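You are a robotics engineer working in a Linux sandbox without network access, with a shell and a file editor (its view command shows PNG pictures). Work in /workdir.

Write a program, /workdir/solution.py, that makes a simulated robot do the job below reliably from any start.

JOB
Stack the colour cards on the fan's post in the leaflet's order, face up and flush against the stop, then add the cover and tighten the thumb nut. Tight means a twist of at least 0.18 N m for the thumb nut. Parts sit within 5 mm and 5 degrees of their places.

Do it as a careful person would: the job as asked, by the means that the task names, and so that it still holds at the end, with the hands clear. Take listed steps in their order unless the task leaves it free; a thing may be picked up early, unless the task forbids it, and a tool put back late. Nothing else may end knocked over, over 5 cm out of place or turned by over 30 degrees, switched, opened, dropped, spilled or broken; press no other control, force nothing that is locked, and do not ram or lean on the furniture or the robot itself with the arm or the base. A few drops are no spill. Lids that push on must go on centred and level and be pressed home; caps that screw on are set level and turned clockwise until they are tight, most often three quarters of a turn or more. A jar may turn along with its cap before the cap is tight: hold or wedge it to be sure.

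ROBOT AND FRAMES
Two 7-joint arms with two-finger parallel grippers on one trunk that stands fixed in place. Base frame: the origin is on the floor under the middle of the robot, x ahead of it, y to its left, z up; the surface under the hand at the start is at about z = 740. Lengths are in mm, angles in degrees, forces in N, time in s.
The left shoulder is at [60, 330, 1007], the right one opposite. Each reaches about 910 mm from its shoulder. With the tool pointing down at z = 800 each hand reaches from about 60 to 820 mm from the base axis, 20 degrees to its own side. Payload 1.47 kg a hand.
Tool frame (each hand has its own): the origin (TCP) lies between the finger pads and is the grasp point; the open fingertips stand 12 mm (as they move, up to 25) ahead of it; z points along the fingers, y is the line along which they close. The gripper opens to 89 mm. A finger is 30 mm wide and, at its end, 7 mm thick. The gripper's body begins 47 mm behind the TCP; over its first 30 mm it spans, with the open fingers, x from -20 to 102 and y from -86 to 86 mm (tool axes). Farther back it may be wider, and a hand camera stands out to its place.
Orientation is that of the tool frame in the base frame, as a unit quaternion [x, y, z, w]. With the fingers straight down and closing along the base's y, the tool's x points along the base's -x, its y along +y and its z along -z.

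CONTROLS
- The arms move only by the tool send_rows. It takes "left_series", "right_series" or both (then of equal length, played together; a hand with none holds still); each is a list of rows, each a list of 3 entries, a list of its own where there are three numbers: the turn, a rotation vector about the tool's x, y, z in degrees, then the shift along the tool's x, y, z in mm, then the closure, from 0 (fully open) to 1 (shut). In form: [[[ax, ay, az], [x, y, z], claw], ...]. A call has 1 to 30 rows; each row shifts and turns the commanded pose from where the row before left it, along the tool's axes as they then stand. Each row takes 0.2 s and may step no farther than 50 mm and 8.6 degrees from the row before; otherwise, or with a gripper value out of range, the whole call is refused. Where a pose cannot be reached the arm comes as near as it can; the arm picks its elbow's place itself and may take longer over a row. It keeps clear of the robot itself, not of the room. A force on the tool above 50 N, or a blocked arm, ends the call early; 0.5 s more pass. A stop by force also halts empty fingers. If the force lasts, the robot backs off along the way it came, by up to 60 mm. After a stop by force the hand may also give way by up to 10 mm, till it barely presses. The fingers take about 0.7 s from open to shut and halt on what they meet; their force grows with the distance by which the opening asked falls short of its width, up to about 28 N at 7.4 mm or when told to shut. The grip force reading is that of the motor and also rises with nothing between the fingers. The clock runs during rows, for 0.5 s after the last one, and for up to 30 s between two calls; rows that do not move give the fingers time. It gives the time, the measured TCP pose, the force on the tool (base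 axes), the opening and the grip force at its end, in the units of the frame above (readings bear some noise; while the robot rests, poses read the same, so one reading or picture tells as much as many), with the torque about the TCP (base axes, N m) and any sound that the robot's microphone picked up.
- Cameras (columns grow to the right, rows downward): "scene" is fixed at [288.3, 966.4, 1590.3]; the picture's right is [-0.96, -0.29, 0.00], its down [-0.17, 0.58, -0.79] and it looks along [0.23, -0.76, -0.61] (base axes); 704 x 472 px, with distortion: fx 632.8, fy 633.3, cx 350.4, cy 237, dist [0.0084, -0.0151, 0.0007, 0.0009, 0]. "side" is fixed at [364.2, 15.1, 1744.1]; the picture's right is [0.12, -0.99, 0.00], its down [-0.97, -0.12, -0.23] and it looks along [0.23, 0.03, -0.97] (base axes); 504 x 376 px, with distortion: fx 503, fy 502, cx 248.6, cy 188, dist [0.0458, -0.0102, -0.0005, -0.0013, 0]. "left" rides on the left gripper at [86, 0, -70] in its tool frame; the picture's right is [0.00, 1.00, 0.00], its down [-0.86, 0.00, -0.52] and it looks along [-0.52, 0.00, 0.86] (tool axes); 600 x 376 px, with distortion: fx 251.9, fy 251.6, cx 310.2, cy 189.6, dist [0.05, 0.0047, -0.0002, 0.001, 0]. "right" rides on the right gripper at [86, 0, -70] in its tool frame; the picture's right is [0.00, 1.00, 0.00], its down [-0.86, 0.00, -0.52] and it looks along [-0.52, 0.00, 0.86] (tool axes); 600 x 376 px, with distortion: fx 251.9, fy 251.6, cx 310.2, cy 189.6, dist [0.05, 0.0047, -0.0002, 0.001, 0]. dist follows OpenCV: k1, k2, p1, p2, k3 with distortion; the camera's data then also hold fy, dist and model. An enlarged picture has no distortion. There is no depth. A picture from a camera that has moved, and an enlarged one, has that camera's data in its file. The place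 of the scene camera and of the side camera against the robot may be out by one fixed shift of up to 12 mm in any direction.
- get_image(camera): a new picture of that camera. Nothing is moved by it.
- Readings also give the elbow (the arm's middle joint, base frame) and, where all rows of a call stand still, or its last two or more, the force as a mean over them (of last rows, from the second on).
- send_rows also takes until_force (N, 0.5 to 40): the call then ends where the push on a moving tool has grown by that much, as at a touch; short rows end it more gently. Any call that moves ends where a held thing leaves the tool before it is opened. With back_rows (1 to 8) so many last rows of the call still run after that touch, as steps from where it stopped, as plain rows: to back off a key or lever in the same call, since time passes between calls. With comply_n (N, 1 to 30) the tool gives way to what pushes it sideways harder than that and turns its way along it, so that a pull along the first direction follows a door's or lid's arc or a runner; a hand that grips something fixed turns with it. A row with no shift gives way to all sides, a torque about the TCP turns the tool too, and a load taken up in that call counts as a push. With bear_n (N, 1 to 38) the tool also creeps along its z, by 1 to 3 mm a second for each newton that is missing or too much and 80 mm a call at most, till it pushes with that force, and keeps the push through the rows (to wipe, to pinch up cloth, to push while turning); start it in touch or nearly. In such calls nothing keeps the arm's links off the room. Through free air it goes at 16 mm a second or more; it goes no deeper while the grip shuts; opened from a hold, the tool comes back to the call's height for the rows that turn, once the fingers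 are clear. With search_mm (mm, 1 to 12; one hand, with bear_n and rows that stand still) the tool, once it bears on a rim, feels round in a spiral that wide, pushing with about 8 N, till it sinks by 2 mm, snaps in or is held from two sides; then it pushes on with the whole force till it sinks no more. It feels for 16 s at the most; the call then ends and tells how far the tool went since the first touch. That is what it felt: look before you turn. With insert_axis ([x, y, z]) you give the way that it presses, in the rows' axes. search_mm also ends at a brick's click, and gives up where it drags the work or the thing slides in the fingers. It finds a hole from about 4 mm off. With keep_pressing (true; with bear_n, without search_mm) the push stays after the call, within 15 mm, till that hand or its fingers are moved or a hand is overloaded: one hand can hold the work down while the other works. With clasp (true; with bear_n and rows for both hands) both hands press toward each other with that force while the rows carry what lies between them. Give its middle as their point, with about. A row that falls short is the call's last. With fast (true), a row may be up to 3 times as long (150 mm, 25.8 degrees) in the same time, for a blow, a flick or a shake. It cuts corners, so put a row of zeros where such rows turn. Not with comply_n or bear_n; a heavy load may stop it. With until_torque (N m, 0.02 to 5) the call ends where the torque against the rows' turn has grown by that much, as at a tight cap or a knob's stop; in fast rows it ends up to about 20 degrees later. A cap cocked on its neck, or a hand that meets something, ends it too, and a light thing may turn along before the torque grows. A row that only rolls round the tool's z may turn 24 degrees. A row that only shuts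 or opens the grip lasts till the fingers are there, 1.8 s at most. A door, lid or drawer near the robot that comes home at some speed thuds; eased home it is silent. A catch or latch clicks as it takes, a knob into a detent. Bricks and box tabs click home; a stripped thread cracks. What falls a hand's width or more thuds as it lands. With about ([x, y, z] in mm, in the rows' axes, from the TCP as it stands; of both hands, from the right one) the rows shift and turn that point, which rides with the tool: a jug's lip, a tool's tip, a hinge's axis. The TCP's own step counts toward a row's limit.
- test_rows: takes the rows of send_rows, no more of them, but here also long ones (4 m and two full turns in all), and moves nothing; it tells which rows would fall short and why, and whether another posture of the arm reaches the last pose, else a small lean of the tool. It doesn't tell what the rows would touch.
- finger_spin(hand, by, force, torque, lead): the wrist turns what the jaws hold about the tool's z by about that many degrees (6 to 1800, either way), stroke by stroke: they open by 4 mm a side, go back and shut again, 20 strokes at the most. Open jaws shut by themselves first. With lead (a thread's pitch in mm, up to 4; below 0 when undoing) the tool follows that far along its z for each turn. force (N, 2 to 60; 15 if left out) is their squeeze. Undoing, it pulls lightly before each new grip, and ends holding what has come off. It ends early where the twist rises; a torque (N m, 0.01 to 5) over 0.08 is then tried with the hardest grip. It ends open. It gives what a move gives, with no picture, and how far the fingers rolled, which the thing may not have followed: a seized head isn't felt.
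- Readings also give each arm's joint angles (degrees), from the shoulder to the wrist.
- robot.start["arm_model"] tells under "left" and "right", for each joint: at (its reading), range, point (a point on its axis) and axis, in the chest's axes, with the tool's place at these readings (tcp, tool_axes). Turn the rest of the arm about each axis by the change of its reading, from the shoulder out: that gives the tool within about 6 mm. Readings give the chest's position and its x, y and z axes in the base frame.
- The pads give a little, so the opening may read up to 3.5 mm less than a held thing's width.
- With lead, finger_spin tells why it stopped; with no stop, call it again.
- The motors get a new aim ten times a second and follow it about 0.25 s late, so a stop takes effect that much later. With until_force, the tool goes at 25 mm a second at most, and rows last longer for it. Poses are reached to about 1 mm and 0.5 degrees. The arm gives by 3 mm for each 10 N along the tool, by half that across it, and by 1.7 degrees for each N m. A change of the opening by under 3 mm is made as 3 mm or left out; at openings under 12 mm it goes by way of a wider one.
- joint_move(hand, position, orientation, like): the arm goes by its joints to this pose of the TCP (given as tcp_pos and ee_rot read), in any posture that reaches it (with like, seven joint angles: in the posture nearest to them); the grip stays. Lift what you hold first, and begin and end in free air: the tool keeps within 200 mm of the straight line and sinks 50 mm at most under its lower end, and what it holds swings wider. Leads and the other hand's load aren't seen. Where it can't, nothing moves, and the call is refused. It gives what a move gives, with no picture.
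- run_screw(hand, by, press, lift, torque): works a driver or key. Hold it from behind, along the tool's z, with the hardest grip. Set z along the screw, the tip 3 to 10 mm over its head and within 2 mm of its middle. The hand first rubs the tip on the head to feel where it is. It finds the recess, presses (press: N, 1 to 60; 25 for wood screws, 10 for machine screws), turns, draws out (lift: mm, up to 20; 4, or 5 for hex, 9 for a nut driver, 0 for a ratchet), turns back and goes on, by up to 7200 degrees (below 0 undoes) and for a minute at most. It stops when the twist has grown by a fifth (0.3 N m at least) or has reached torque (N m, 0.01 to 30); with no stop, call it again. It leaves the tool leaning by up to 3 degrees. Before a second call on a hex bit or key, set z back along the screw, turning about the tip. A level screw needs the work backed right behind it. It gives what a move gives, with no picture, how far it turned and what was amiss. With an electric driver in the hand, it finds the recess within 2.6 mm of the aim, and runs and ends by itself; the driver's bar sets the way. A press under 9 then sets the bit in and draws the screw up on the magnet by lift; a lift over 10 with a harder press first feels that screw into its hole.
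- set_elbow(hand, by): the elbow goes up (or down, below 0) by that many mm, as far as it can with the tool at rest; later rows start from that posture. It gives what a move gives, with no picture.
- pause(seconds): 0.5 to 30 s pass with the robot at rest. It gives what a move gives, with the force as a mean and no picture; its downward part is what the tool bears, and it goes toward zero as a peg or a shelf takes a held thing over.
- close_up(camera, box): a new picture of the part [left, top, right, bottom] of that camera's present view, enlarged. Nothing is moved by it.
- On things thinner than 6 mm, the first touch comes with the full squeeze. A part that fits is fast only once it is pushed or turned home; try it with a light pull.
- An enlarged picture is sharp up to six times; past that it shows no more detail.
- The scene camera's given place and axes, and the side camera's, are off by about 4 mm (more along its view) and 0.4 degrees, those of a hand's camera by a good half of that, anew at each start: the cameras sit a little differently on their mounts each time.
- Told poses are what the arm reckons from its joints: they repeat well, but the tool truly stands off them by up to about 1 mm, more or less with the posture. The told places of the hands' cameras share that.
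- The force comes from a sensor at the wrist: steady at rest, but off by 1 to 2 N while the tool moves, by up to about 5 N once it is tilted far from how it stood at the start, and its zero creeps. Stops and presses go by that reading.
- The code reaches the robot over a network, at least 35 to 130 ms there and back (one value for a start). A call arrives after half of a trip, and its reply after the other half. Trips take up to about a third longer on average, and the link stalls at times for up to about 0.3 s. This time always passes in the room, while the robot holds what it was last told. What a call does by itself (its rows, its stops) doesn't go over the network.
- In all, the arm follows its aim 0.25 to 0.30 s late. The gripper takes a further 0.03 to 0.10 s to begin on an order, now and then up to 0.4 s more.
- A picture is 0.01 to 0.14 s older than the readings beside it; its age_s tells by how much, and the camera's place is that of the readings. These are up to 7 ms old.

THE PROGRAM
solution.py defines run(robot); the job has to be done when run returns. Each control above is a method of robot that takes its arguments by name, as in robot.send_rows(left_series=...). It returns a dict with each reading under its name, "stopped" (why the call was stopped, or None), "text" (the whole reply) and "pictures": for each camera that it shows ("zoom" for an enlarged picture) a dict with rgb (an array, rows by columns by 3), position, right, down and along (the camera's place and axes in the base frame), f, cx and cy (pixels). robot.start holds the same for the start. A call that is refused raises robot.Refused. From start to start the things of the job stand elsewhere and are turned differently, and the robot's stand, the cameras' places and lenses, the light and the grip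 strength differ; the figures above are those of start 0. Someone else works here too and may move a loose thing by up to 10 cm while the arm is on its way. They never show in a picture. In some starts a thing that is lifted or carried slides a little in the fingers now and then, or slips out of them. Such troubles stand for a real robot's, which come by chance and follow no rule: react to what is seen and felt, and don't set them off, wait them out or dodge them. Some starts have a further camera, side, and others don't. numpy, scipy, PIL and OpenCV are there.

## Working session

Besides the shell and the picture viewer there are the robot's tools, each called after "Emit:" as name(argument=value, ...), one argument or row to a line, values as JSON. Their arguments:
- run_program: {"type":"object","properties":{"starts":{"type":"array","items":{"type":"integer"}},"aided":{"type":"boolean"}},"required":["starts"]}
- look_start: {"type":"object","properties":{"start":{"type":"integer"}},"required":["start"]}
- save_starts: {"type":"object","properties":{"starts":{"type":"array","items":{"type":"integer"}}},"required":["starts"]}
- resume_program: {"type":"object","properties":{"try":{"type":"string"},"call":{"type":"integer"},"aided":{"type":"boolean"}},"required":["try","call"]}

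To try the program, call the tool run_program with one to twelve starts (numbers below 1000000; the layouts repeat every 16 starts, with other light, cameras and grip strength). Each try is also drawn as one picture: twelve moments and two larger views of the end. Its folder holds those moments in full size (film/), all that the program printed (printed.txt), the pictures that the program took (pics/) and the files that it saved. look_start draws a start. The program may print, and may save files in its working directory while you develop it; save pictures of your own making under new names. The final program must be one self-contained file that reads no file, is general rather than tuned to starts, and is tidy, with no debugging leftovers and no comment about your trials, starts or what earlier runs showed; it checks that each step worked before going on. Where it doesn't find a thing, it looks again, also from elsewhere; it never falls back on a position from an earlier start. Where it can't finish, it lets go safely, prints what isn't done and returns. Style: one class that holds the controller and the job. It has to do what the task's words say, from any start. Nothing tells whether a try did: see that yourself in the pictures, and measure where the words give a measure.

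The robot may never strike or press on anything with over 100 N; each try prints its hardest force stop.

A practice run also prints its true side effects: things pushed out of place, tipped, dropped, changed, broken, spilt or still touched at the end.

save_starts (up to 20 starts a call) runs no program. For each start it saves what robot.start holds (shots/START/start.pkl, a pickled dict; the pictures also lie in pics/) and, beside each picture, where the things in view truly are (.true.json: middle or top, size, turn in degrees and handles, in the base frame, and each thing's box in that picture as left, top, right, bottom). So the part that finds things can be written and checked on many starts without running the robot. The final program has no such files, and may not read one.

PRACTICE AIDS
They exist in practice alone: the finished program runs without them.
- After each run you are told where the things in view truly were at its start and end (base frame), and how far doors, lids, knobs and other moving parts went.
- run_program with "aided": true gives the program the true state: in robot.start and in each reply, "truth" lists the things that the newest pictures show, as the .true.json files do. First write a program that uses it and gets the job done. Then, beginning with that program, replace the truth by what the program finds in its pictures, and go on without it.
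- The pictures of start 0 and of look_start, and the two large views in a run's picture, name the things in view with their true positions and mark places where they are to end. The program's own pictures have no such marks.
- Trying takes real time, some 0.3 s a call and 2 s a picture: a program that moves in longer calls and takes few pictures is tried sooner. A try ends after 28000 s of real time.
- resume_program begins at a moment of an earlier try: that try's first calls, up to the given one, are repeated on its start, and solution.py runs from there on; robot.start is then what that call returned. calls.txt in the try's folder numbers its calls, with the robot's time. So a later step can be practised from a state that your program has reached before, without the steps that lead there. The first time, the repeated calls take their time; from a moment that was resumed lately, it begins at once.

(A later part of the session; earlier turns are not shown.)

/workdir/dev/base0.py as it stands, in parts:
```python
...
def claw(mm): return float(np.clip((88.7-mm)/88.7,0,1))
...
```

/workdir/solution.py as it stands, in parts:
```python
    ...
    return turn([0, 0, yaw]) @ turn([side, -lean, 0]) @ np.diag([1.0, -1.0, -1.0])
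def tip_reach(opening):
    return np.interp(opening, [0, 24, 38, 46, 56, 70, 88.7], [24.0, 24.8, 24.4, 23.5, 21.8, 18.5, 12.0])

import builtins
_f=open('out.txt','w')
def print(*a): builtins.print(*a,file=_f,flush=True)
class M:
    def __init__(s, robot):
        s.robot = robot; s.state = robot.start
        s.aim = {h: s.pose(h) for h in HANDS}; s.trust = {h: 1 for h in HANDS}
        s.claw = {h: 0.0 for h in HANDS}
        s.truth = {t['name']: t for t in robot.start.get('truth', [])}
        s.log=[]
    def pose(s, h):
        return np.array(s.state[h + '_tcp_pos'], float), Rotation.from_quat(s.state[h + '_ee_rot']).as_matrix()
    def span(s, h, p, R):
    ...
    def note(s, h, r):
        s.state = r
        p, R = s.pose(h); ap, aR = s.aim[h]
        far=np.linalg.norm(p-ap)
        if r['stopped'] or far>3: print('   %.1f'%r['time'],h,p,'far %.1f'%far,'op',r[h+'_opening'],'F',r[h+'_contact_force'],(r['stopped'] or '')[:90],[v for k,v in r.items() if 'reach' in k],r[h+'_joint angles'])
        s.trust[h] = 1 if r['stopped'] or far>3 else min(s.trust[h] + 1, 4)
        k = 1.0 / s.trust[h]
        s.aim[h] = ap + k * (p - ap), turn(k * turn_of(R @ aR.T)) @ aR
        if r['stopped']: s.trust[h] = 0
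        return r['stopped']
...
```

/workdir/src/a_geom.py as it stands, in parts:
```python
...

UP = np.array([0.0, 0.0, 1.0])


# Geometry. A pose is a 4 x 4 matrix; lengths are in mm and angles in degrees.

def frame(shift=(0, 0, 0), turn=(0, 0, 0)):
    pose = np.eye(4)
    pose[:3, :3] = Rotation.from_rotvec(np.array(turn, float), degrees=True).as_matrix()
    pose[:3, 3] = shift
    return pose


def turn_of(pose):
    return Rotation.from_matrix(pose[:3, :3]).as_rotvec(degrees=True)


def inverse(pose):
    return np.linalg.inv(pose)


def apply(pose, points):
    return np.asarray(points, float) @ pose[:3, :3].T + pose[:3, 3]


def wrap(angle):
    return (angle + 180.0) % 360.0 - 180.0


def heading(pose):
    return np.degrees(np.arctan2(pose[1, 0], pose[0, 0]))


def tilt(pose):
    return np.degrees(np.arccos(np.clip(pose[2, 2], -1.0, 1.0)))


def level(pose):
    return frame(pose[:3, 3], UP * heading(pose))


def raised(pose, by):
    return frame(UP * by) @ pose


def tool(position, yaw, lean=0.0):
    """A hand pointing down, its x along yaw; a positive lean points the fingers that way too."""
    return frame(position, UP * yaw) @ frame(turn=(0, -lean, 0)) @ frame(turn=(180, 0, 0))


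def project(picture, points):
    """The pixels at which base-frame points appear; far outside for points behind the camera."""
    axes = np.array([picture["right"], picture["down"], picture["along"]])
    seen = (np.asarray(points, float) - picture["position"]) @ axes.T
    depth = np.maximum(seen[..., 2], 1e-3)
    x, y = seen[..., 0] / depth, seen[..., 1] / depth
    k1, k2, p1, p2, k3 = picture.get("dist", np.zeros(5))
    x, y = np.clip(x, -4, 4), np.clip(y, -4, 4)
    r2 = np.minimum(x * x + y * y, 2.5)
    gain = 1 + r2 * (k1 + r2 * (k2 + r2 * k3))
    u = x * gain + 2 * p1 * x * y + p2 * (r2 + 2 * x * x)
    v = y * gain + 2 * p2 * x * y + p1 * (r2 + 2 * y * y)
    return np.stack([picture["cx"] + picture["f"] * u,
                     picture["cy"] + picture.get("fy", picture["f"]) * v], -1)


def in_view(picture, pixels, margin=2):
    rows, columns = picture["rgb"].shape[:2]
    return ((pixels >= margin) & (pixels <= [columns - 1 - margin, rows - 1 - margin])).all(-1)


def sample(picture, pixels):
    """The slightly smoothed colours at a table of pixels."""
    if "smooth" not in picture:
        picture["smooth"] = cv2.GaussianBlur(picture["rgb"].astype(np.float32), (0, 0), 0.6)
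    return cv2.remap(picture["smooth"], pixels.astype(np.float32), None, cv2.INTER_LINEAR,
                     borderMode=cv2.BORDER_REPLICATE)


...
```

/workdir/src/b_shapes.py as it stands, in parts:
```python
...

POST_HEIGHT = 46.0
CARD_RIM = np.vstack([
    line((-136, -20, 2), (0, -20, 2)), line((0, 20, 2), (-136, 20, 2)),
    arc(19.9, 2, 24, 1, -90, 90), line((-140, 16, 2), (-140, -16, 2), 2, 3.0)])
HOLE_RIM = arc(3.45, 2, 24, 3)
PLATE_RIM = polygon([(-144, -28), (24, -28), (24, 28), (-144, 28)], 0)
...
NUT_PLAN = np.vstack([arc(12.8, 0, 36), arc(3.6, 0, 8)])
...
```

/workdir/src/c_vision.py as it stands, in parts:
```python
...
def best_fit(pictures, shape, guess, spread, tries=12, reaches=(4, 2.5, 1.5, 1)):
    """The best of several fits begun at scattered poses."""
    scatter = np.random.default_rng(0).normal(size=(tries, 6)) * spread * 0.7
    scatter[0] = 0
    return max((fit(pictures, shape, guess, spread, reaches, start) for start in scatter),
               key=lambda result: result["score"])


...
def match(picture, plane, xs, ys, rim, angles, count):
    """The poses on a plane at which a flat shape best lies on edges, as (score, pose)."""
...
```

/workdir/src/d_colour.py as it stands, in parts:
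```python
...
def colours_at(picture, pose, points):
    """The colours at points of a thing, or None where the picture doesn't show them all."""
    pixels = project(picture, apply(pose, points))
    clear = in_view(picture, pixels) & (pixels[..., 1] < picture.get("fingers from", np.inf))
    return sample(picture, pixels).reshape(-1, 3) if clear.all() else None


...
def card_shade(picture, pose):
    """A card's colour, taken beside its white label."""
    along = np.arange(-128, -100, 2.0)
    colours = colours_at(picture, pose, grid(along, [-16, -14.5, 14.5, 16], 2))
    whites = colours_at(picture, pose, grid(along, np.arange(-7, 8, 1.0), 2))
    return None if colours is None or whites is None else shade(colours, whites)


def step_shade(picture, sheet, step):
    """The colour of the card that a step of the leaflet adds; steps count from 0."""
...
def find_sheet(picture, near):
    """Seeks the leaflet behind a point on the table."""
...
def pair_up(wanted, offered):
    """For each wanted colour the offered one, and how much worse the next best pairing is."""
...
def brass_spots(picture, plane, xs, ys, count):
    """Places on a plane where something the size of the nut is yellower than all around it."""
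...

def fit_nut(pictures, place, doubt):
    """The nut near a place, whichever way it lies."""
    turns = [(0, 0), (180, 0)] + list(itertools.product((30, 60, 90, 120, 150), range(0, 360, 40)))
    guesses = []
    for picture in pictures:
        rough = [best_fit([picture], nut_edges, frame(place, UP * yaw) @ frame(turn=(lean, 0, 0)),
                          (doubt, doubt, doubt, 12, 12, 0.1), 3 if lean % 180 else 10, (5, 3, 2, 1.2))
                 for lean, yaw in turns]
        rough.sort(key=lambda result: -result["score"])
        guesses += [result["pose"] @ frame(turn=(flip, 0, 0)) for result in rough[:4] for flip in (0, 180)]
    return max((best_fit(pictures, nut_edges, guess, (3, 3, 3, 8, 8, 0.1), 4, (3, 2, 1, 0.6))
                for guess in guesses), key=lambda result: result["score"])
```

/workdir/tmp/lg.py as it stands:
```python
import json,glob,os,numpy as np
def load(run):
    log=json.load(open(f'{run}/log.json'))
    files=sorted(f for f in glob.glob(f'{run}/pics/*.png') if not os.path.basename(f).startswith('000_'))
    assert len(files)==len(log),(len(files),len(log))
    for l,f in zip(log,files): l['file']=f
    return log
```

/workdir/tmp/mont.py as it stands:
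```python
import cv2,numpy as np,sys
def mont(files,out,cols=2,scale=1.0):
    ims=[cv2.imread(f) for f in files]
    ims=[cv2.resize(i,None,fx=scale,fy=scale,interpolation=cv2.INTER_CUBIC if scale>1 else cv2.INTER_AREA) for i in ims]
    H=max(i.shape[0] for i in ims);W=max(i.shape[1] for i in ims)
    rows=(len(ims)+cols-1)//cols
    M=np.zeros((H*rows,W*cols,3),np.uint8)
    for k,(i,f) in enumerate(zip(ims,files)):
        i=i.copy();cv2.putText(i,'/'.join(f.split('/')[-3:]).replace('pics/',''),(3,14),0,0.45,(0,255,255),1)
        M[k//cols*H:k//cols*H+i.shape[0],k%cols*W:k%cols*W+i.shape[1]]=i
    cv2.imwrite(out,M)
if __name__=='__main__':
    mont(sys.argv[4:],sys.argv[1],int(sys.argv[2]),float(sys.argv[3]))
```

```bash
cd /workdir && python - <<'E'
s=open('src/a_geom.py').read()
s=s.replace('''    rows, columns = picture["rgb"].shape[:2]
    return ((pixels >= margin) & (pixels <= [columns - 1 - margin, rows - 1 - margin])).all(-1)
''','''    """Which pixels lie inside the picture and clear of the fingers."""
    rows, columns = picture["rgb"].shape[:2]
    inside = ((pixels >= margin) & (pixels <= [columns - 1 - margin, rows - 1 - margin])).all(-1)
    if "fingers" in picture:
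        whole = np.where(inside[..., None], pixels, 0).astype(int)
        inside &= picture["fingers"][whole[..., 1], whole[..., 0]] == 0
    return inside
''')
s=s.replace('''def project(''','''def tip_reach(opening):
    """How far the fingertips stand ahead of the TCP."""
    return np.interp(opening, [24, 38, 46, 56, 70, 88.7], [24.8, 24.4, 23.5, 21.8, 18.5, 12.0])


def finger_points(opening):
    """For each finger, points in the tool frame that fill it."""
    tip = tip_reach(opening)
    slices = [(tip, 8), (0, 14), (-20, 26), (-47, 42)]
    return [np.array([(x, side * (opening / 2 + out), z) for z, thick in slices
                      for x in np.arange(-15, 16, 5) for out in np.linspace(0, thick, 4)])
            for side in (1, -1)]


def project(''')
open('src/a_geom.py','w').write(s)
s=open('src/d_colour.py').read()
s=s.replace('''    clear = in_view(picture, pixels) & (pixels[..., 1] < picture.get("fingers from", np.inf))
    return sample(picture, pixels).reshape(-1, 3) if clear.all() else None''','''    return sample(picture, pixels).reshape(-1, 3) if in_view(picture, pixels).all() else None''')
s+='''
def table_around(place, half=330.0):
    """The columns and rows of a plan view round a place."""
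    return tuple(np.arange(middle - half, middle + half, 2.0) for middle in place[:2])


def is_card(result):
    return result["score"] > 0.7 and result["support"][3] > 0.35 and result["in view"] > 0.6


def fit_card(picture, guess, doubt, slant=3.0):
    """A card near a guess, taken as level unless a slant fits clearly better."""
    flat = best_fit([picture], card_edges, level(guess), (doubt, doubt, doubt, 0.3, 0.3, 2), 8)
    if flat["score"] > 0.9:
        return flat
    free = best_fit([picture], card_edges, guess, (doubt, doubt, doubt, slant, slant, 3),
                    int(4 * slant), (6, 4, 2.5, 1.5, 1))
    return free if free["score"] > flat["score"] + 0.04 else flat


def cards_in(picture, place, heights, slant=3.0):
    """The poses of the cards that lie at about these heights."""
    rim = np.vstack([CARD_RIM, HOLE_RIM[::2]])
    guesses = [guess for z in heights for _, guess in match(
        picture, frame(UP * z), *table_around(place), rim, np.arange(0, 360, 4), 12)]
    results = sorted((fit_card(picture, guess, 6, slant) for guess in guesses),
                     key=lambda result: -result["score"])
    poses = []
    for result in filter(is_card, results):
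        if all(apart(result["pose"], pose) > 12 for pose in poses):
            poses.append(result["pose"])
    return poses


def fans_in(picture, place, height):
    """Poses at which the fan's back may lie, the likeliest first."""
    plates = match(picture, frame(UP * height), *table_around(place), PLATE_RIM, np.arange(0, 180, 4), 5)
    other_end = frame((-120, 0, 0), UP * 180)
    results = [best_fit([picture], fan_edges, plate @ end, (4, 4, 6, 0.3, 0.3, 2), 6)
               for _, plate in plates for end in (np.eye(4), other_end)]
    return [result["pose"] for result in sorted(results, key=lambda result: -result["score"])]


def nuts_in(picture, place, height):
    """Places at which the nut may lie, the likeliest first."""
    area = frame(UP * height), *table_around(place, 260)
    rings = [pose[:3, 3] for _, pose in match(picture, *area, NUT_PLAN, [0], 4)]
    spots = [spot for _, spot in brass_spots(picture, *area, 4)]
    places = []
    for spot in itertools.chain(*zip(rings, spots)):
        if all(np.linalg.norm(spot - other) > 15 for other in places):
            places.append(spot)
    return places

'''
open('src/d_colour.py','w').write(s)
s=open('src/a_geom.py').read()
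s=s.replace('''def level(pose):''','''def apart(one, other):
    return np.linalg.norm(one[:3, 3] - other[:3, 3])


def level(pose):''')
s=s.replace('UP = np.array([0.0, 0.0, 1.0])\n','''UP = np.array([0.0, 0.0, 1.0])
SIDES = {"left": 1.0, "right": -1.0}
TABLE = 740.0
FULL_OPENING = 88.7
EASY_SPAN = 638.0
CARD_COUNT = 9
STOP_GAP = 1.5
TWIST = 0.25
''')
open('src/a_geom.py','w').write(s)
E
cat > src/f_arms.py <<'E'

class FanBuilder:
    """Drives the two arms and puts the colour fan together."""

    def __init__(self, robot):
        self.robot = robot
        self.start = self.state = robot.start
        self.aim = {hand: self.pose(hand) for hand in SIDES}
        self.start_pose = dict(self.aim)
        self.readings = dict.fromkeys(SIDES, 1)
        self.claw = dict.fromkeys(SIDES, 0.0)
        self.mount = {hand: np.zeros(3) for hand in SIDES}
        self.parked = set()
        self.fan = self.sheet = self.nut = None
        self.cards = []
        self.stacked = 0

    # The arms.

    def pose(self, hand):
        turn = Rotation.from_quat(self.state[hand + "_ee_rot"]).as_rotvec(degrees=True)
        return frame(self.state[hand + "_tcp_pos"], turn)

    def opening(self, hand):
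        return self.state[hand + "_opening"]

    def shoulder(self, hand):
        return np.add(self.start["chest position"], (60.0, 330.0 * SIDES[hand], 0.0))

    def bearing(self, hand, pose):
        x, y, _ = pose[:3, 3] - self.shoulder(hand)
        return np.degrees(np.arctan2(y, x))

    def span(self, hand, pose):
        """How far the arm has to stretch for a pose."""
        wrist = apply(pose, (0, 0, -246.6)) - self.shoulder(hand)
        along = wrist @ pose[:3, 2]
        return np.hypot(np.linalg.norm(wrist - along * pose[:3, 2]) - 76.0, along)

    def strain(self, hand, poses):
        """A cost for poses near the end of reach, of the wrist's roll or far across the body."""
        span = max(self.span(hand, pose) for pose in poses)
        roll = max(abs(wrap(heading(pose) - self.bearing(hand, pose))) for pose in poses)
        across = max(-SIDES[hand] * pose[1, 3] for pose in poses)
        return (10 * max(0, span - EASY_SPAN) + span / 100 + 10 * max(0, roll - 162)
                + max(0, across - 120) / 2)

    def note(self, hand, reply):
        """Takes in a reply. Rows start from the commanded pose, which readings only scatter about."""
        self.state = reply
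        pose, aim = self.pose(hand), self.aim[hand]
        arrived = not reply["stopped"] and apart(pose, aim) < 4
        self.readings[hand] = min(self.readings[hand] + 1, 4) if arrived else 0
        change = inverse(aim) @ pose
        share = 1 / max(self.readings[hand], 1)
        self.aim[hand] = aim @ frame(share * change[:3, 3], share * turn_of(change))
        return arrived

    def path(self, hand, goal, step):
        """Poses along the straight way to a goal, rolling the wrist the way it has room."""
        start = self.aim[hand]
        yaw = wrap(heading(goal) - heading(start))
        if abs(yaw) > 20:
            roll = self.state[hand + "_joint angles"][6]
            swing = wrap(self.bearing(hand, goal) - self.bearing(hand, start))
            yaw = min(yaw, yaw - 360, yaw + 360, key=lambda a: abs(roll + SIDES[hand] * (a - swing)))
        rest = turn_of(frame(turn=-UP * yaw) @ goal @ inverse(start))
        count = int(max(apart(goal, start) / step, (abs(yaw) + np.linalg.norm(rest)) / 8.3)) + 1
        poses = []
        for share in np.arange(1, count + 1) / count:
            pose = frame(turn=UP * yaw * share) @ frame(turn=rest * share) @ start
            pose[:3, 3] = start[:3, 3] + share * (goal[:3, 3] - start[:3, 3])
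            poses.append(pose)
        return poses

    def play(self, hand, poses, **options):
        """Sends poses as rows; tells whether the hand got to the last one."""
        for first in range(0, len(poses), 30):
            rows = []
            for pose in poses[first:first + 30]:
                change = inverse(self.aim[hand]) @ pose
                rows.append([turn_of(change).tolist(), change[:3, 3].tolist(), self.claw[hand]])
                self.aim[hand] = pose
            if not self.note(hand, self.robot.send_rows(**{hand + "_series": rows}, **options)):
                return False
        return True

    def move(self, hand, goal, step=40.0, **options):
        return self.play(hand, self.path(hand, goal, step), **options)

    def settle(self, hand, goal):
        """Moves to a goal and trims what is left over sideways."""
        aim = goal
        for _ in range(4):
            if not self.move(hand, aim, 15.0):
                return False
            error = self.pose(hand)[:3, 3] - goal[:3, 3]
            if np.hypot(error[0], error[1]) < 0.4:
                break
            aim = frame(-0.3 * error) @ goal
        return True

    def travel_height(self):
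        """The TCP's height at which the fingers and what they hold pass over the fan."""
        return TABLE + 250 if self.fan is None else self.fan[2, 3] + POST_HEIGHT + 46

    def lifted(self, pose, extra=0.0):
        return raised(pose, max(0.0, self.travel_height() + extra - pose[2, 3]))

    def rise(self, hand, extra=0.0):
        aim = self.aim[hand]
        goal = self.lifted(aim, extra)
        return apart(goal, aim) < 2 or self.move(hand, goal, 25.0)

    def travel(self, hand, goal):
        """Goes up, across and down to a goal, with the other arm out of the way."""
        for other in set(SIDES) - self.parked - {hand}:
            self.park(other)
        self.parked.discard(hand)
        over = self.lifted(goal)
        return (self.rise(hand) and self.move(hand, over)
                and (apart(over, goal) < 0.01 or self.move(hand, goal, 25.0)))

    def park(self, hand):
        """Takes a hand out to its own side, and the arm back to an easy posture."""
        middle = 0.0 if self.fan is None else np.clip(apply(self.fan, (-60, 0, 0))[1], -120, 120)
        goal = tool((430, middle + 380 * SIDES[hand], TABLE + 220), 90)
        self.rise(hand)
        self.move(hand, goal)
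        bearing = self.bearing(hand, goal)
        like = [-SIDES[hand] * bearing, -10, 0, 125, 0, 65, SIDES[hand] * (90 - bearing)]
        try:
            reply = self.robot.joint_move(
                hand=hand, position=goal[:3, 3].tolist(), like=[float(angle) for angle in like],
                orientation=Rotation.from_matrix(goal[:3, :3]).as_quat().tolist())
            self.aim[hand] = goal
            self.note(hand, reply)
        except self.robot.Refused:
            pass
        self.parked.add(hand)

    def jaws(self, hand, opening, wait=True):
        """Sets the opening: at once, or along with the next move."""
        self.claw[hand] = float(np.clip(1 - opening / FULL_OPENING, 0, 1))
        if wait:
            self.play(hand, [self.aim[hand]])

    def holds(self, hand, width):
        asked = (1 - self.claw[hand]) * FULL_OPENING
        return asked < width - 5 and width - 4.5 < self.opening(hand) < width + 3

    # The cameras.

    def look(self, camera, place=None, radius=0.0):
        """A new picture, enlarged round a place if one is given."""
        if place is None:
            picture = dict(self.robot.get_image(camera=camera)["pictures"][camera])
        else:
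            reply = self.robot.close_up(camera=camera, box=self.box(camera, place, radius))
            picture = dict(reply["pictures"]["zoom"])
        if camera in SIDES:
            pose = self.pose(camera)
            picture["position"] = picture["position"] + pose[:3, :3] @ self.mount[camera]
            picture["fingers"] = np.zeros(picture["rgb"].shape[:2], np.uint8)
            for points in finger_points(self.opening(camera)):
                pixels = np.round(project(picture, apply(pose, points))).astype(np.int32)
                cv2.fillConvexPoly(picture["fingers"], cv2.convexHull(pixels), 1)
        return picture

    def box(self, camera, place, radius):
        """The part of a camera's present view that shows a ball round a place."""
        first = self.start["pictures"][camera]
        if camera in SIDES:
            place = apply(self.start_pose[camera] @ inverse(self.pose(camera)),
                          place) - self.start_pose[camera][:3, :3] @ self.mount[camera]
        size = np.array(first["rgb"].shape[1::-1])
        pixels = project(first, place + radius * np.array([first["down"], -first["down"]]))
        half = size * np.clip(np.linalg.norm(pixels[0] - pixels[1]) / size[1], 1 / 6, 1) / 2
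        middle = np.clip(pixels.mean(0), half, size - half)
        return [int(edge) for edge in np.r_[middle - half, middle + half]]

    def views(self, place, shifts, hands=tuple(SIDES)):
        """Looks down on a place, shifted this way and that, then again from other sides."""
        for yaw, height in ((90, 250), (-90, 250), (0, 210), (150, 290)):
            for shift in shifts:
                middle = np.add(place[:2], shift)
                goal = tool((min(middle[0], 640), np.clip(middle[1], -430, 430), TABLE + height), yaw)
                hand = min(hands, key=lambda side: self.strain(side, [goal]))
                if self.strain(hand, [goal]) < 100:
                    self.jaws(hand, FULL_OPENING, wait=False)
                    self.travel(hand, goal)
                    yield hand, self.look(hand), middle

    def before_leaflet(self, point):
        """Whether a point lies clear of the leaflet, so that a hand may go there."""
        if self.sheet is None:
            return True
        x, _, z = apply(inverse(self.sheet), point)
        return z > 8 or abs(x) > 240

E
cat > src/g_job.py <<'E'
    # Getting to know the table.

    def sight_post(self, camera, fan, doubt):
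        """The fan's pose from an enlarged picture of its post, or None if that isn't there."""
        zoom = self.look(camera, apply(fan, UP * POST_HEIGHT), 10 + 2 * doubt)
        result = best_fit([zoom], post_edges, fan, (doubt, doubt, 0.3 * doubt, 0.01, 0.01, 0.01),
                          int(10 * doubt), (2, 1, 0.6, 0.4))
        found = result["support"][0] > 0.55 and result["score"] > 0.55 and result["in view"] > 0.8
        return level(result["pose"]) if found else None

    def find_fan(self, hands=tuple(SIDES)):
        if self.fan is None:
            place, height = np.array([520.0, 0.0]), TABLE + 21
            still = [(camera, self.look(camera), place) for camera in ("right", "left", "scene")]
        else:
            place, height, still = self.fan[:2, 3], self.fan[2, 3], []
        shifts = ((0, 0), (0, 180), (0, -180))
        for camera, picture, middle in itertools.chain(still, self.views(place, shifts, hands)):
            guesses = fans_in(picture, middle, height)[:3]
            if self.stacked:
                top = 4 * self.stacked - 2
                guesses += [raised(pose, -top) for pose in cards_in(picture, middle, [height + top])]
            for guess in guesses:
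                fan = self.before_leaflet(guess[:3, 3]) and self.sight_post(camera, guess, 3)
                if isinstance(fan, np.ndarray):
                    self.fan = fan
                    return
        raise RuntimeError("the fan's back was not found")

    def measure_fan(self, hand, picture=None):
        """Brings the fan's pose up to date from close above it."""
        if picture is None:
            self.travel(hand, self.lifted(self.over(hand, self.fan), 15))
            picture = self.look(hand)
        result = best_fit([picture], fan_edges, self.fan, (4, 4, 4, 0.1, 0.1, 1.5), 20)
        if result["support"][0] > 0.5 and result["support"][1] > 0.4:
            self.fan = level(result["pose"])
            return True
        return False

    def over(self, hand, pose):
        """The hand's pose for a good look at a card or at the fan, leaning if it is far."""
        options = [self.lifted(level(pose) @ tool((-45, 0, 0), 0, lean) @ frame((0, 0, -60)), 15)
                   for lean in (0, 10, 20, 30)]
        return min(options, key=lambda option: self.strain(hand, [option]) + option[2, 2] * 20)

    def leaflet_views(self):
        centre = apply(self.fan, (-60, 0, 0))
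        for back, aside, height, lean in ((0, 0, 280, -45), (-40, 0, 280, -45), (30, 70, 300, -40),
                                          (-20, -70, 260, -52), (60, 0, 330, -35)):
            place = centre[:2] - [20, 0] if self.sheet is None else apply(self.sheet, (0, 0, 220))[:2]
            goal = tool((min(place[0], centre[0]) - back, place[1] + aside, TABLE + height), 180, lean)
            hand = "left" if goal[1, 3] < 0 else "right"
            self.jaws(hand, FULL_OPENING, wait=False)
            self.travel(hand, goal)
            yield self.look(hand)
        yield self.look("scene")

    def read_leaflet(self):
        """The colours that the leaflet's steps add, the cover last; the first step is the back."""
        shades = [[] for _ in range(CARD_COUNT)]
        foot = np.r_[apply(self.fan, (-60, 0, 0))[:2], TABLE + 3]
        for picture in self.leaflet_views():
            result = find_sheet(picture, foot)
            if result["score"] < 0.6 or result["support"][1] < 0.5:
                continue
            self.sheet = result["pose"]
            for step, seen in enumerate(shades, 1):
                shade = step_shade(picture, self.sheet, step)
                if shade is not None:
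                    seen.append(shade)
            if min(map(len, shades)) >= 2:
                break
        if not all(shades):
            raise RuntimeError("the leaflet could not be read")
        return [np.median(seen, 0) for seen in shades]

    def find_cards(self, wanted):
        """Finds all the cards and puts them in the order of the wanted colours."""
        cards = []
        centre = apply(self.fan, (-60, 0, 0))
        for _, picture, middle in self.views(centre, ((0, -210), (40, 0), (0, 230))):
            cards = [card for card in cards if not self.gone(picture, card)]
            for pose in cards_in(picture, middle, [self.fan[2, 3] + 2]):
                shade = card_shade(picture, pose)
                if shade is None or not self.before_leaflet(pose[:3, 3]):
                    continue
                card = next((card for card in cards if apart(card["pose"], pose) < 20), None)
                if card is None:
                    cards.append(card := {"shades": []})
                card["shades"].append(shade)
                card.update(pose=pose, shade=np.median(card["shades"], 0))
            if len(cards) >= CARD_COUNT:
                order, margin = pair_up(wanted, [card["shade"] for card in cards])
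                if margin > 0.003:
                    self.cards = [cards[index] for index in order]
                    return
        raise RuntimeError("the cards that the leaflet shows were not all found")

    @staticmethod
    def gone(picture, card):
        result = fit_card(picture, card["pose"], 6)
        return result["in view"] > 0.9 and result["score"] < 0.5

    def calibrate(self, hand):
        """Learns where a hand's camera sits, by looking at a card from three sides and touching it."""
        def cost(card):
            pose = card["pose"] @ frame((-60, 0, 90))
            return self.span(hand, tool(pose[:3, 3], 0)) + 20 * tilt(pose) + pose[0, 3] / 2

        for card in sorted(self.cards, key=cost)[:4]:
            middle = card["pose"] @ frame((-52, 0, 0))
            places, turns = [], []
            self.jaws(hand, FULL_OPENING, wait=False)
            for yaw in (-90, 0, 90):
                self.travel(hand, self.lifted(tool(middle[:3, 3], yaw)))
                result = fit_card(self.look(hand), card["pose"], 6)
                if is_card(result) and tilt(result["pose"]) < 2:
                    places.append(apply(result["pose"], (-52, 0, 2)))
                    turns.append(self.pose(hand)[:2, :2])
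            if len(places) < 3:
                continue
            slopes = np.vstack([np.c_[np.eye(2), -turn] for turn in turns])
            unknown, *_ = np.linalg.lstsq(slopes, np.ravel([place[:2] for place in places]), rcond=None)
            error = np.abs(slopes @ unknown - np.ravel([place[:2] for place in places])).max()
            seen = np.mean([place[2] for place in places])
            felt = self.feel(hand, np.r_[unknown[:2], seen]) if error < 1.2 else None
            if felt is not None:
                self.mount[hand] += [*unknown[2:], seen - felt]
                return
        raise RuntimeError(f"the {hand} hand's camera could not be matched to its fingers")

    def feel(self, hand, place):
        """The height at which the fingertips meet a surface near a place, felt twice alike."""
        self.jaws(hand, 20)
        tips = tool(place + UP * tip_reach(20), 90)
        self.move(hand, raised(tips, 12), 25.0)
        heights = []
        for _ in range(4):
            if self.move(hand, raised(tips, -10), 1.5, until_force=3):
                break
            heights.append(self.pose(hand)[2, 3] - tip_reach(self.opening(hand)))
            self.move(hand, raised(self.aim[hand], 5))
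            if len(heights) > 1 and abs(heights[-1] - heights[-2]) < 0.8:
                self.rise(hand)
                return np.mean(heights[-2:])
        self.rise(hand)
        return None

    def clutter(self, pose, opening, but=None):
        """How much of the fingers at a pose would be inside the fan or a waiting card."""
        boxes = [(card["pose"], (-141, -21, -30), (21, 21, 2))
                 for card in self.cards[self.stacked:] if card is not but]
        boxes += [(self.fan, low, high) for low, high in (
            ((-150, -34, -30), (30, 34, 0)), ((-140, -20, 0), (20, 20, 4 * self.stacked)),
            ((-5, -5, 0), (5, 5, POST_HEIGHT + 2)), ((-143, 18, 0), (-105, 30, 42)))]
        points = apply(pose, np.vstack(finger_points(opening)))
        return sum(((local > low) & (local < high)).all(1).sum() for local, low, high in
                   ((apply(inverse(box), points), low, high) for box, low, high in boxes))

    # The cards.

    def seat(self):
        """Where the next card is to lie."""
        return self.fan @ frame(UP * (4 * self.stacked + 2))

    def seated(self, card):
        off = inverse(self.seat()) @ card["pose"]
        return np.hypot(*off[:2, 3]) < 4 and abs(off[2, 3]) < 2.5 and tilt(off) < 3 and abs(heading(off)) < 20

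    def spot_card(self, picture, place, card):
        """Seeks a card by its colour, wherever and however it has come to lie."""
        heights = self.fan[2, 3] + np.array([-12, 4, 4 * self.stacked + 6])
        for pose in cards_in(picture, place, heights, 10):
            shade = card_shade(picture, pose)
            if shade is not None and self.before_leaflet(pose[:3, 3]) and card is min(
                    self.cards, key=lambda other: np.linalg.norm(other["shade"] - shade)):
                card["pose"] = pose
                return True
        return False

    def find_card(self, card):
        shifts = ((0, 0), (0, 160), (0, -160), (-130, 0))
        place = apply(card["pose"], (-60, 0, 0))
        if not any(self.spot_card(picture, middle, card) for _, picture, middle in self.views(place, shifts)):
            raise RuntimeError("a card is not to be found face up")

    def sight_card(self, hand, card):
        """Looks whether a card still lies where it was, and brings its pose up to date."""
        picture = self.look(hand)
        result = fit_card(picture, card["pose"], 4)
        if is_card(result) and apart(result["pose"], card["pose"]) < 12:
            card["pose"] = result["pose"]
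            return True
        if not self.spot_card(picture, card["pose"][:3, 3], card):
            self.find_card(card)
        return False

    def choose_grip(self, card, tried):
        """The hand and its pose in the card's frame that suit both the card's place and the post."""
        options = []
        for hand, lean, back in itertools.product(SIDES, (0, 8, -8, 15, 22, 30), (52, 65, 40, 78)):
            tips = tool((-back, 0, -8.5 + 14 * np.sin(np.radians(abs(lean)))), 0, lean)
            grip = tips @ frame(-UP * tip_reach(40))
            poses = [self.lifted(card["pose"] @ grip), self.lifted(self.fan @ grip)]
            cost = (self.strain(hand, poses) + abs(lean) + 0.3 * abs(back - 52)
                    + 3 * self.clutter(raised(card["pose"] @ grip, 7.5), 47, card)
                    + 12 * tried.count(back) - 0.01 * SIDES[hand] * card["pose"][1, 3])
            options.append((cost, hand, back, grip))
        _, hand, back, grip = min(options, key=lambda option: option[0])
        return hand, back, grip

    def take_card(self, hand, card, grip):
        """Grips a card by its long edges and lifts it; gives its pose in the hand, or None."""
        self.jaws(hand, 48)
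        self.move(hand, card["pose"] @ grip, 4.0, until_force=4)
        self.jaws(hand, 28)
        held = inverse(self.pose(hand)) @ card["pose"]
        if self.holds(hand, 40):
            self.rise(hand, 1.6 * tilt(card["pose"]))
        if self.holds(hand, 40):
            return held
        self.jaws(hand, 48)
        self.rise(hand)
        return None

    def card_in_hand(self, hand, held):
        """A held card's pose in the hand as it is now, or None if it is not there."""
        if not self.holds(hand, 40):
            return None
        picture, guess = self.look(hand), self.pose(hand) @ held
        for spread, tries in (((1, 0.5, 2.5, 1, 1.5, 0.4), 12), ((4, 1, 5, 5, 10, 1), 80)):
            result = best_fit([picture], card_edges, guess, spread, tries)
            if is_card(result) and result["score"] > 0.8:
                break
        return inverse(self.pose(hand)) @ result["pose"] if is_card(result) else held

    def thread(self, hand, held):
        """Puts a held card's hole over the post and lowers it; False if the card is lost."""
        def holding_at(height, aside=0.0):
            return self.fan @ frame((0, aside, height + 2), UP * STOP_GAP) @ inverse(held)

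        for _ in range(6):
            self.travel(hand, holding_at(POST_HEIGHT + 22, 32))
            if (held := self.card_in_hand(hand, held)) is None:
                return False
            fan = self.sight_post(hand, self.fan, 2)
            if fan is None:
                self.find_fan([other for other in SIDES if other != hand])
                continue
            self.fan[:2, 3] = fan[:2, 3]
            self.move(hand, holding_at(POST_HEIGHT + 18))
            self.settle(hand, holding_at(POST_HEIGHT + 5))
            before, held = held, self.card_in_hand(hand, held)
            if held is None:
                return False
            if apart(before, held) > 0.5:
                self.settle(hand, holding_at(POST_HEIGHT + 5))
            tips = apply(inverse(held), [(x, 0, tip_reach(40)) for x in (-15, 15)])[:, 2].min()
            lowest = 4 * self.stacked + max(0.5, -tips - 0.5)
            if self.move(hand, holding_at(max(lowest, POST_HEIGHT - 7)), 2.0, until_force=5):
                self.move(hand, holding_at(lowest), 5.0, until_force=5)
            if not self.holds(hand, 40):
                return False
            underside = apply(inverse(self.fan) @ self.pose(hand) @ held, (0, 0, -2))[2]
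            if underside < max(lowest + 2, POST_HEIGHT - 5):
                return True
        raise RuntimeError("a card's hole would not go onto the post")

    def add_card(self, card):
        tried = []
        for _ in range(12):
            if self.seated(card):
                return
            hand, back, grip = self.choose_grip(card, tried)
            self.jaws(hand, 60, wait=False)
            self.travel(hand, self.lifted(card["pose"] @ grip, 1.6 * tilt(card["pose"])))
            if not self.sight_card(hand, card):
                continue
            self.move(hand, card["pose"] @ raised(grip, 24), 25.0)
            if not self.sight_card(hand, card):
                continue
            tried.append(back)
            held = self.take_card(hand, card, grip)
            if held is None:
                continue
            if self.thread(hand, held):
                self.jaws(hand, 50)
                card["pose"] = self.seat() @ frame(turn=UP * STOP_GAP)
                self.rise(hand)
                self.sight_card(hand, card)
            else:
                card["pose"] = level(self.pose(hand) @ held)
                self.jaws(hand, 50)
                self.find_card(card)
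        raise RuntimeError("a card could not be brought onto the post")

    def stack_cards(self):
        for card in self.cards:
            self.add_card(card)
            self.fan[2, 3] += 0.6 * (card["pose"][2, 3] - self.seat()[2, 3])
            self.stacked += 1
            if abs(wrap(heading(card["pose"]) - heading(self.fan))) > 4.5:
                self.square_stack()

    def pinch(self, along, middle, opening):
        """Shuts the fingers across the stack; gives the opening at which they came to rest."""
        goal = self.fan @ tool((along, middle, 1.5 + tip_reach(opening + 6)), 0)
        hand = min(SIDES, key=lambda side: self.strain(side, [self.lifted(goal)]))
        self.jaws(hand, 80, wait=False)
        self.travel(hand, raised(goal, 60))
        self.move(hand, goal, 5.0, until_force=5)
        self.jaws(hand, opening)
        width = self.opening(hand)
        self.jaws(hand, 62)
        self.rise(hand)
        return width

    def square_stack(self):
        """Gathers the cards between the fingers, then closes them up against the stop."""
        for _ in range(3):
            self.pinch(-50, -0.5, 43)
            if self.pinch(-124, STOP_THICKNESS / 2, 37 + STOP_THICKNESS) < 41.5 + STOP_THICKNESS:
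                return
        raise RuntimeError("the cards would not come flush against the stop")

    # The thumb nut.

    def find_nut(self):
        place = apply(self.fan, (-90, 80, 0)) if self.nut is None else self.nut[:3, 3]
        for hand, picture, middle in self.views(place, ((0, 0), (0, 160), (0, -160), (130, 0))):
            for spot in filter(self.before_leaflet, nuts_in(picture, middle, self.fan[2, 3])[:5]):
                result = fit_nut([self.look(hand, spot, 36)], spot, 6)
                if result["score"] > 0.72 and result["in view"] > 0.9:
                    self.nut = result["pose"]
                    return
        raise RuntimeError("the thumb nut was not found")

    def nut_grip(self, tried):
        """The hand and its pose for taking the nut across its rim."""
        slant, options = tilt(self.nut), []
        if 10 < slant < 170:
            yaws = [np.degrees(np.arctan2(self.nut[1, 2], self.nut[0, 2]))]
            shift, depth = (7 if slant < 105 else -7) * (-1) ** (tried // 2), 6.5
        else:
            yaws, shift, depth = heading(self.fan) + np.arange(0, 360, 30), 0, 5.5
        lean = -20 if slant > 120 else 0
        for hand, yaw in itertools.product(SIDES, yaws):
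            goal = frame(self.nut[:3, 3], UP * yaw) @ tool((shift, 0, -depth), 0, lean)
            goal = goal @ frame(-UP * tip_reach(26))
            post = self.lifted(self.fan @ tool((0, 0, 0), 0))
            options.append((self.strain(hand, [self.lifted(goal), post]) + 3 * self.clutter(goal, 46)
                            + abs(wrap(yaw - heading(self.fan))) / 60, hand, goal))
        return min(options, key=lambda option: option[0])[1:]

    def measure_nut(self, hand, goal):
        """Looks at the nut from two sides, the second time from above the grip."""
        yaw = heading(goal)
        side = min(yaw - 80, yaw + 80, key=lambda a: abs(wrap(a - self.bearing(hand, goal))))
        zooms = []
        for angle in (side, yaw):
            self.travel(hand, self.lifted(tool(self.nut[:3, 3] + UP * 75, angle)))
            zooms.append(self.look(hand, self.nut[:3, 3], 28))
        result = fit_nut(zooms, self.nut[:3, 3], 3)
        if result["score"] > 0.65:
            self.nut = result["pose"]
        return result["score"] > 0.65

    def nut_in_hand(self, hand, held):
        """The held nut's pose in the hand as it is now, or None if it is not there."""
        if not self.holds(hand, 26):
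            return None
        guess = self.pose(hand) @ held
        result = best_fit([self.look(hand, guess[:3, 3], 26)], nut_edges, guess, (2, 0.7, 3, 2, 6, 0.1), 30,
                          (3, 2, 1, 0.6))
        return inverse(self.pose(hand)) @ result["pose"] if result["score"] > 0.6 else held

    def lay_nut(self, hand, held):
        """Sets the held nut down before the fan, turned as far towards upright as the hand can."""
        def grip(yaw, lean):
            pose = tool((0, 0, 0), yaw, lean)
            return frame(spot - apply(pose, held[:3, 3])) @ pose

        spot = apply(self.fan, (-60, 85, 4))
        needed = np.degrees(np.arctan2(held[0, 2], -held[2, 2]))
        lean = np.clip((needed + 45) % 360 - 45, -15, 50 if -45 < needed < 120 else 66)
        goal = min((grip(yaw, lean) for yaw in (-45 * SIDES[hand], -70 * SIDES[hand], 0)),
                   key=lambda pose: self.strain(hand, [pose]) // 10)
        self.travel(hand, raised(goal, 15))
        self.move(hand, raised(goal, -10), 2.5, until_force=3)
        self.nut = level(self.pose(hand) @ held)
        self.jaws(hand, 46)
        self.rise(hand)

    def start_nut(self, hand, held):
        """Sets the held nut on the post and turns it into the thread; tells whether it is there."""
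        def holding_at(height, ahead=0.0):
            pose = self.fan @ tool((0, 0, 0), 0)
            return frame(apply(self.fan, (-ahead, 0, height + 8.5)) - pose[:3, :3] @ held[:3, 3] - pose[:3, 3]) @ pose

        for _ in range(4):
            self.travel(hand, holding_at(POST_HEIGHT + 12, 42))
            if (held := self.nut_in_hand(hand, held)) is None:
                return False
            if tilt(self.pose(hand) @ held) > 4 or np.hypot(*held[:2, 3]) > 4:
                self.lay_nut(hand, held)
                return False
            fan = self.sight_post(hand, self.fan, 2)
            if fan is None:
                self.find_fan([other for other in SIDES if other != hand])
                continue
            self.fan[:2, 3] = fan[:2, 3]
            self.move(hand, holding_at(POST_HEIGHT + 12))
            self.settle(hand, holding_at(POST_HEIGHT + 2))
            rows = [[[0, 0, 0], [0, 0, 0], self.claw[hand]]] * 6 + [[[0, 0, 12], [0, 0, 0], self.claw[hand]]] * 6
            self.note(hand, self.robot.send_rows(**{hand + "_series": rows}, bear_n=4, about=held[:3, 3].tolist()))
            if not self.holds(hand, 26):
                return False
            self.nut = self.pose(hand) @ held
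            if self.nut_gap() < 8.6:
                self.jaws(hand, 40)
                return True
        raise RuntimeError("the thumb nut would not go onto the post")

    def nut_gap(self):
        """How far the nut's collar is above the cover."""
        return apply(inverse(self.fan), self.nut[:3, 3])[2] - 8.5 - 4 * CARD_COUNT

    def nut_on_post(self):
        off = inverse(self.fan) @ self.nut
        return np.hypot(*off[:2, 3]) < 3 and tilt(off) < 12 and -2 < self.nut_gap() < 10

    def fetch_nut(self):
        """Brings the nut onto the post from wherever it lies."""
        tried, found = 0, False
        for _ in range(14):
            if not found:
                self.find_nut()
            if self.nut_on_post():
                return
            hand, goal = self.nut_grip(tried)
            self.jaws(hand, 60, wait=False)
            if not (found := self.measure_nut(hand, goal)):
                continue
            chosen, goal = self.nut_grip(tried)
            if chosen != hand or abs(wrap(heading(goal) - heading(self.aim[hand]))) > 25:
                continue
            self.jaws(hand, 40)
            self.move(hand, raised(goal, 22), 25.0)
            self.move(hand, goal, 4.0, until_force=4)
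            self.jaws(hand, 12)
            held = inverse(self.pose(hand)) @ self.nut
            tried, found = tried + 1, False
            if not (self.holds(hand, 26) and self.rise(hand)):
                self.jaws(hand, 40)
            elif tilt(self.nut) > 10:
                self.lay_nut(hand, held)
            elif self.start_nut(hand, held):
                return
        raise RuntimeError("the thumb nut could not be brought onto the post")

    def centre_on_nut(self, hand):
        """Brings the open fingers round the nut on the post; False if it is not seen there."""
        guess = level(self.nut)
        self.move(hand, tool(guess[:3, 3] + UP * (tip_reach(26) - 5.5), heading(self.aim[hand])))
        result = best_fit([self.look(hand, guess[:3, 3], 26)], nut_edges, guess, (1.5, 1.5, 3, 2, 2, 0.1), 20,
                          (3, 2, 1, 0.6))
        self.nut = result["pose"]
        return result["score"] > 0.6 and self.nut_on_post() and self.settle(
            hand, tool(self.nut[:3, 3] + UP * (tip_reach(26) - 5.5), heading(self.aim[hand])))

    def tighten_nut(self):
        """Runs the nut down and tries its twist; False if it has left the post."""
        over = self.lifted(tool(self.nut[:3, 3], heading(self.fan)))
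        hand = min(SIDES, key=lambda side: apart(self.pose(side), over) / 4 + self.strain(side, [over]))
        if apart(self.pose(hand), over) > 40:
            self.jaws(hand, 40, wait=False)
            self.travel(hand, over)
        for _ in range(10):
            if not self.centre_on_nut(hand):
                self.rise(hand)
                return False
            height = self.pose(hand)[2, 3]
            reply = self.robot.finger_spin(hand=hand, by=1800, force=15, torque=TWIST, lead=1.0)
            self.state = reply
            self.aim[hand], self.readings[hand] = self.pose(hand), 1
            self.nut = raised(self.nut, self.pose(hand)[2, 3] - height)
            self.jaws(hand, 40)
            if "twist" in (reply["stopped"] or "") and self.centre_on_nut(hand) and self.nut_gap() < 1.5:
                if self.resists(hand):
                    self.rise(hand)
                    return True
        raise RuntimeError("the thumb nut would not come tight")

    def resists(self, hand):
        """Whether the nut stands a clockwise twist of the tight value."""
        self.jaws(hand, 12)
        poses = [self.aim[hand] @ frame(turn=UP * angle) for angle in np.arange(2, 41, 2)]
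        stopped = self.holds(hand, 26) and not self.play(hand, poses, until_torque=TWIST)
        tight = stopped and "torque" in (self.state["stopped"] or "")
        self.jaws(hand, 40)
        return tight

    def fasten(self):
        for _ in range(4):
            self.fetch_nut()
            if self.tighten_nut():
                return
        raise RuntimeError("the thumb nut would not stay on the post")

    # The whole job.

    def prepare(self):
        self.find_fan()
        self.find_cards(self.read_leaflet())
        for hand in SIDES:
            self.calibrate(hand)
        for _ in range(3):
            hand = min(SIDES, key=lambda side: self.strain(side, [self.over(side, self.fan)]))
            if self.measure_fan(hand):
                return
            self.find_fan()
        raise RuntimeError("the fan's back could not be measured")

    def clear_away(self):
        """Puts down whatever is still held, and takes both hands out of the way."""
        for hand in SIDES:
            if self.holds(hand, 40) or self.holds(hand, 26):
                goal = self.fan @ tool((-60, 85, 12), 0)
                self.travel(hand, raised(goal, 30))
                self.move(hand, goal, 4.0, until_force=4)
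                self.jaws(hand, 56)
            if hand not in self.parked:
                self.park(hand)

    def work(self):
        steps = [("read the leaflet and find the parts", self.prepare),
                 ("stack the cards and the cover", self.stack_cards),
                 ("bring the stack flush against the stop", self.square_stack),
                 ("tighten the thumb nut", self.fasten)]
        try:
            while steps:
                steps[0][1]()
                steps.pop(0)
        except (RuntimeError, self.robot.Refused) as reason:
            print(f"Stopped with {self.stacked} of {CARD_COUNT} cards on the post: {reason}.")
            print("Not done: " + "; ".join(name for name, _ in steps) + ".")
        self.clear_away()


def run(robot):
    FanBuilder(robot).work()
E
sed -i 's/^POST_HEIGHT = 46.0/POST_HEIGHT = 46.0\nSTOP_THICKNESS = 6.0/' src/b_shapes.py
cat > dev/debug.py <<'E'


# ---- practice only ----
import builtins, json, functools, traceback, time as _time, pickle
np.set_printoptions(precision=2, suppress=True, linewidth=200)
_out = open('out.txt', 'w'); _depth = [0]; _log = []; _truth = {}; _B = [None]
def _p(*a): builtins.print(' ' * _depth[0] + ' '.join(map(str, a)), file=_out, flush=True)
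def _s(v):
    if isinstance(v, np.ndarray) and v.shape == (4, 4): return '<%.1f %.1f %.1f h%.1f t%.1f>' % (*v[:3, 3], heading(v), tilt(v))
    if isinstance(v, dict):
        if 'score' in v: return 'fit%s s%.2f %s v%.2f' % (_s(v['pose']), v['score'], v['support'], v['in view'])
        if 'rgb' in v: return 'pic'
        if 'pose' in v: return 'card' + _s(v['pose'])
    if isinstance(v, (list, tuple)): return '[' + ' '.join(_s(x) for x in v[:12]) + ']'
    if isinstance(v, (float, np.floating)): return '%.3g' % v if abs(v) < 100 else '%.1f' % v
    return str(v)
def _wrap(name, enter=False):
    f = getattr(FanBuilder, name)
    @functools.wraps(f)
    def g(self, *a, **k):
        if enter: _p('%s %s t=%.0f' % (name, _s(a), self.state['time']))
        _depth[0] += 1
        try: r = f(self, *a, **k)
        finally: _depth[0] -= 1
        _p('%s%s -> %s' % (name, '' if enter else _s(a), _s(r)) + _extra(self, name, a))
        if name in ('prepare', 'add_card', 'square_stack', 'stack_cards', 'fetch_nut'):
            pickle.dump({k: v for k, v in self.__dict__.items() if k not in ('robot', 'state')}, open('state_%s_%d.pkl' % (name, self.stacked), 'wb'))
            _p('@@ %s calls=%d' % (name, _calls[0]))
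        return r
    setattr(FanBuilder, name, g)
def _tr(n):
    for k, t in _truth.items():
        if n in k and 'shirt' not in k: return ' TRUE %s %s y%s t%s' % (n, t.get('centre'), t.get('yaw'), t.get('tilt'))
    return ''
_NAMES = ['blue', 'teal', 'green', 'yellow', 'orange', 'red', 'pink', 'grey', 'cover']
def _extra(b, name, a):
    if name in ('find_fan', 'measure_fan'): return ' fan' + _s(b.fan) + _tr('back')
    if name == 'calibrate': return ' mount ' + str(b.mount[a[0]])
    if name == 'find_cards': return ' ' + ' '.join('(%.0f,%.0f)' % tuple(c['pose'][:2, 3]) for c in b.cards)
    if name in ('sight_card', 'find_card', 'spot_card'): return _tr(_NAMES[min(b.stacked, 8)])
    if name in ('find_nut', 'measure_nut', 'centre_on_nut', 'start_nut', 'lay_nut'): return ' nut' + _s(b.nut) + ' gap %.1f' % b.nut_gap() + _tr('nut')
    return ''
for _n in ('prepare', 'add_card', 'square_stack', 'stack_cards', 'fetch_nut', 'tighten_nut', 'thread', 'calibrate', 'find_fan', 'find_card', 'find_nut', 'start_nut', 'lay_nut', 'find_cards'): _wrap(_n, True)
for _n in ('sight_post', 'measure_fan', 'feel', 'spot_card', 'sight_card', 'choose_grip', 'take_card', 'card_in_hand', 'pinch', 'nut_grip', 'measure_nut', 'nut_in_hand', 'centre_on_nut', 'resists'): _wrap(_n)
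def _wrapf(name):
    f = globals()[name]
    def g(*a, **k):
        _depth[0] += 1
        try: r = f(*a, **k)
        finally: _depth[0] -= 1
        if _depth[0] < 50: _p('.%s -> %s' % (name, _s(r)))
        return r
    globals()[name] = g
def _quiet(name):
    f = globals()[name]
    def g(*a, **k):
        _depth[0] += 100
        try: return f(*a, **k)
        finally: _depth[0] -= 100
    globals()[name] = g
for _n in ('cards_in', 'fans_in', 'find_sheet', 'fit_nut', 'fit_card'): _quiet(_n)
for _n in ('cards_in', 'find_sheet', 'pair_up', 'fit_nut', 'fit_card', 'best_fit'): _wrapf(_n)
_note = FanBuilder.note
def _note2(self, hand, reply):
    aim = self.aim[hand]; r = _note(self, hand, reply)
    if not r: _p('! %.1f %s at %s aim %s op %s F %s %s %s J %s' % (reply['time'], hand, _s(self.pose(hand)), _s(aim), reply[hand + '_opening'], reply[hand + '_contact_force'], (reply['stopped'] or '')[:110], [v for k, v in reply.items() if 'reach' in k], reply[hand + '_joint angles'] if not reply['stopped'] else ''))
    return r
FanBuilder.note = _note2
_look = FanBuilder.look
def _look2(self, camera, place=None, radius=0.0):
    pic = _look(self, camera, place, radius)
    h = camera if camera in SIDES else 'right'
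    _log.append(dict(tag=traceback.extract_stack()[-2].name, cam=camera, zoom=place is not None, time=self.state['time'], tcp=list(self.state[h + '_tcp_pos']), q=list(self.state[h + '_ee_rot']), op=self.state[h + '_opening'], truth=_last[0].get('truth', []), mount=self.mount[h].tolist(), stacked=self.stacked, call=_calls[0]))
    json.dump(_log, open('log.json', 'w'))
    if _depth[0] < 50: _p('#%d %s%s' % (len(_log) - 1, camera, ' zoom' if place is not None else ''))
    return pic
FanBuilder.look = _look2
_calls = [0]; _last = [None]
class _Spy:
    def __init__(s, r): s.r = r; s.start = r.start; s.Refused = r.Refused
    def __getattr__(s, n):
        f = getattr(s.r, n)
        def g(**k):
            _calls[0] += 1
            r = f(**k); _last[0] = r
            for t in r.get('truth', []): _truth[t['name']] = t
            if n == 'finger_spin': _p('spin', r['time'], r['stopped'], r.get('fingers rolled'), r.get('strokes'), r[k['hand'] + '_tcp_pos'], r[k['hand'] + '_contact_force'])
            return r
        return g
def run(robot):
    try:
        b = FanBuilder(_Spy(robot)); b.work(); _p('END t=%.0f calls=%d cpu=%.0f' % (b.state['time'], _calls[0], _time.process_time()))
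    except Exception:
        _p(traceback.format_exc()); raise
E
cat > build.sh <<'E'
#!/bin/sh
# ./build.sh [extra files appended]
cat src/*.py "$@" > solution.py && python -m py_compile solution.py && wc -l solution.py
E
chmod +x build.sh && ./build.sh dev/debug.py; python -c "
import pickle
s=pickle.load(open('shots/3/start.pkl','rb'))
for h in ('left','right'): print(s['arm_model'][h]['axis'][6])"; python -m pyflakes solution.py 2>&1 | head
```

```text
1338 solution.py
[-0.0001, -0.0001, 1.0]
[-0.0001, -0.0003, -1.0]
python3.13: No module named pyflakes
```

```bash
cd /workdir && wc -l src/*.py dev/debug.py
```

```text
  119 src/a_geom.py
  102 src/b_shapes.py
  130 src/c_vision.py
  141 src/d_colour.py
  200 src/f_arms.py
  552 src/g_job.py
   94 dev/debug.py
 1338 total
```

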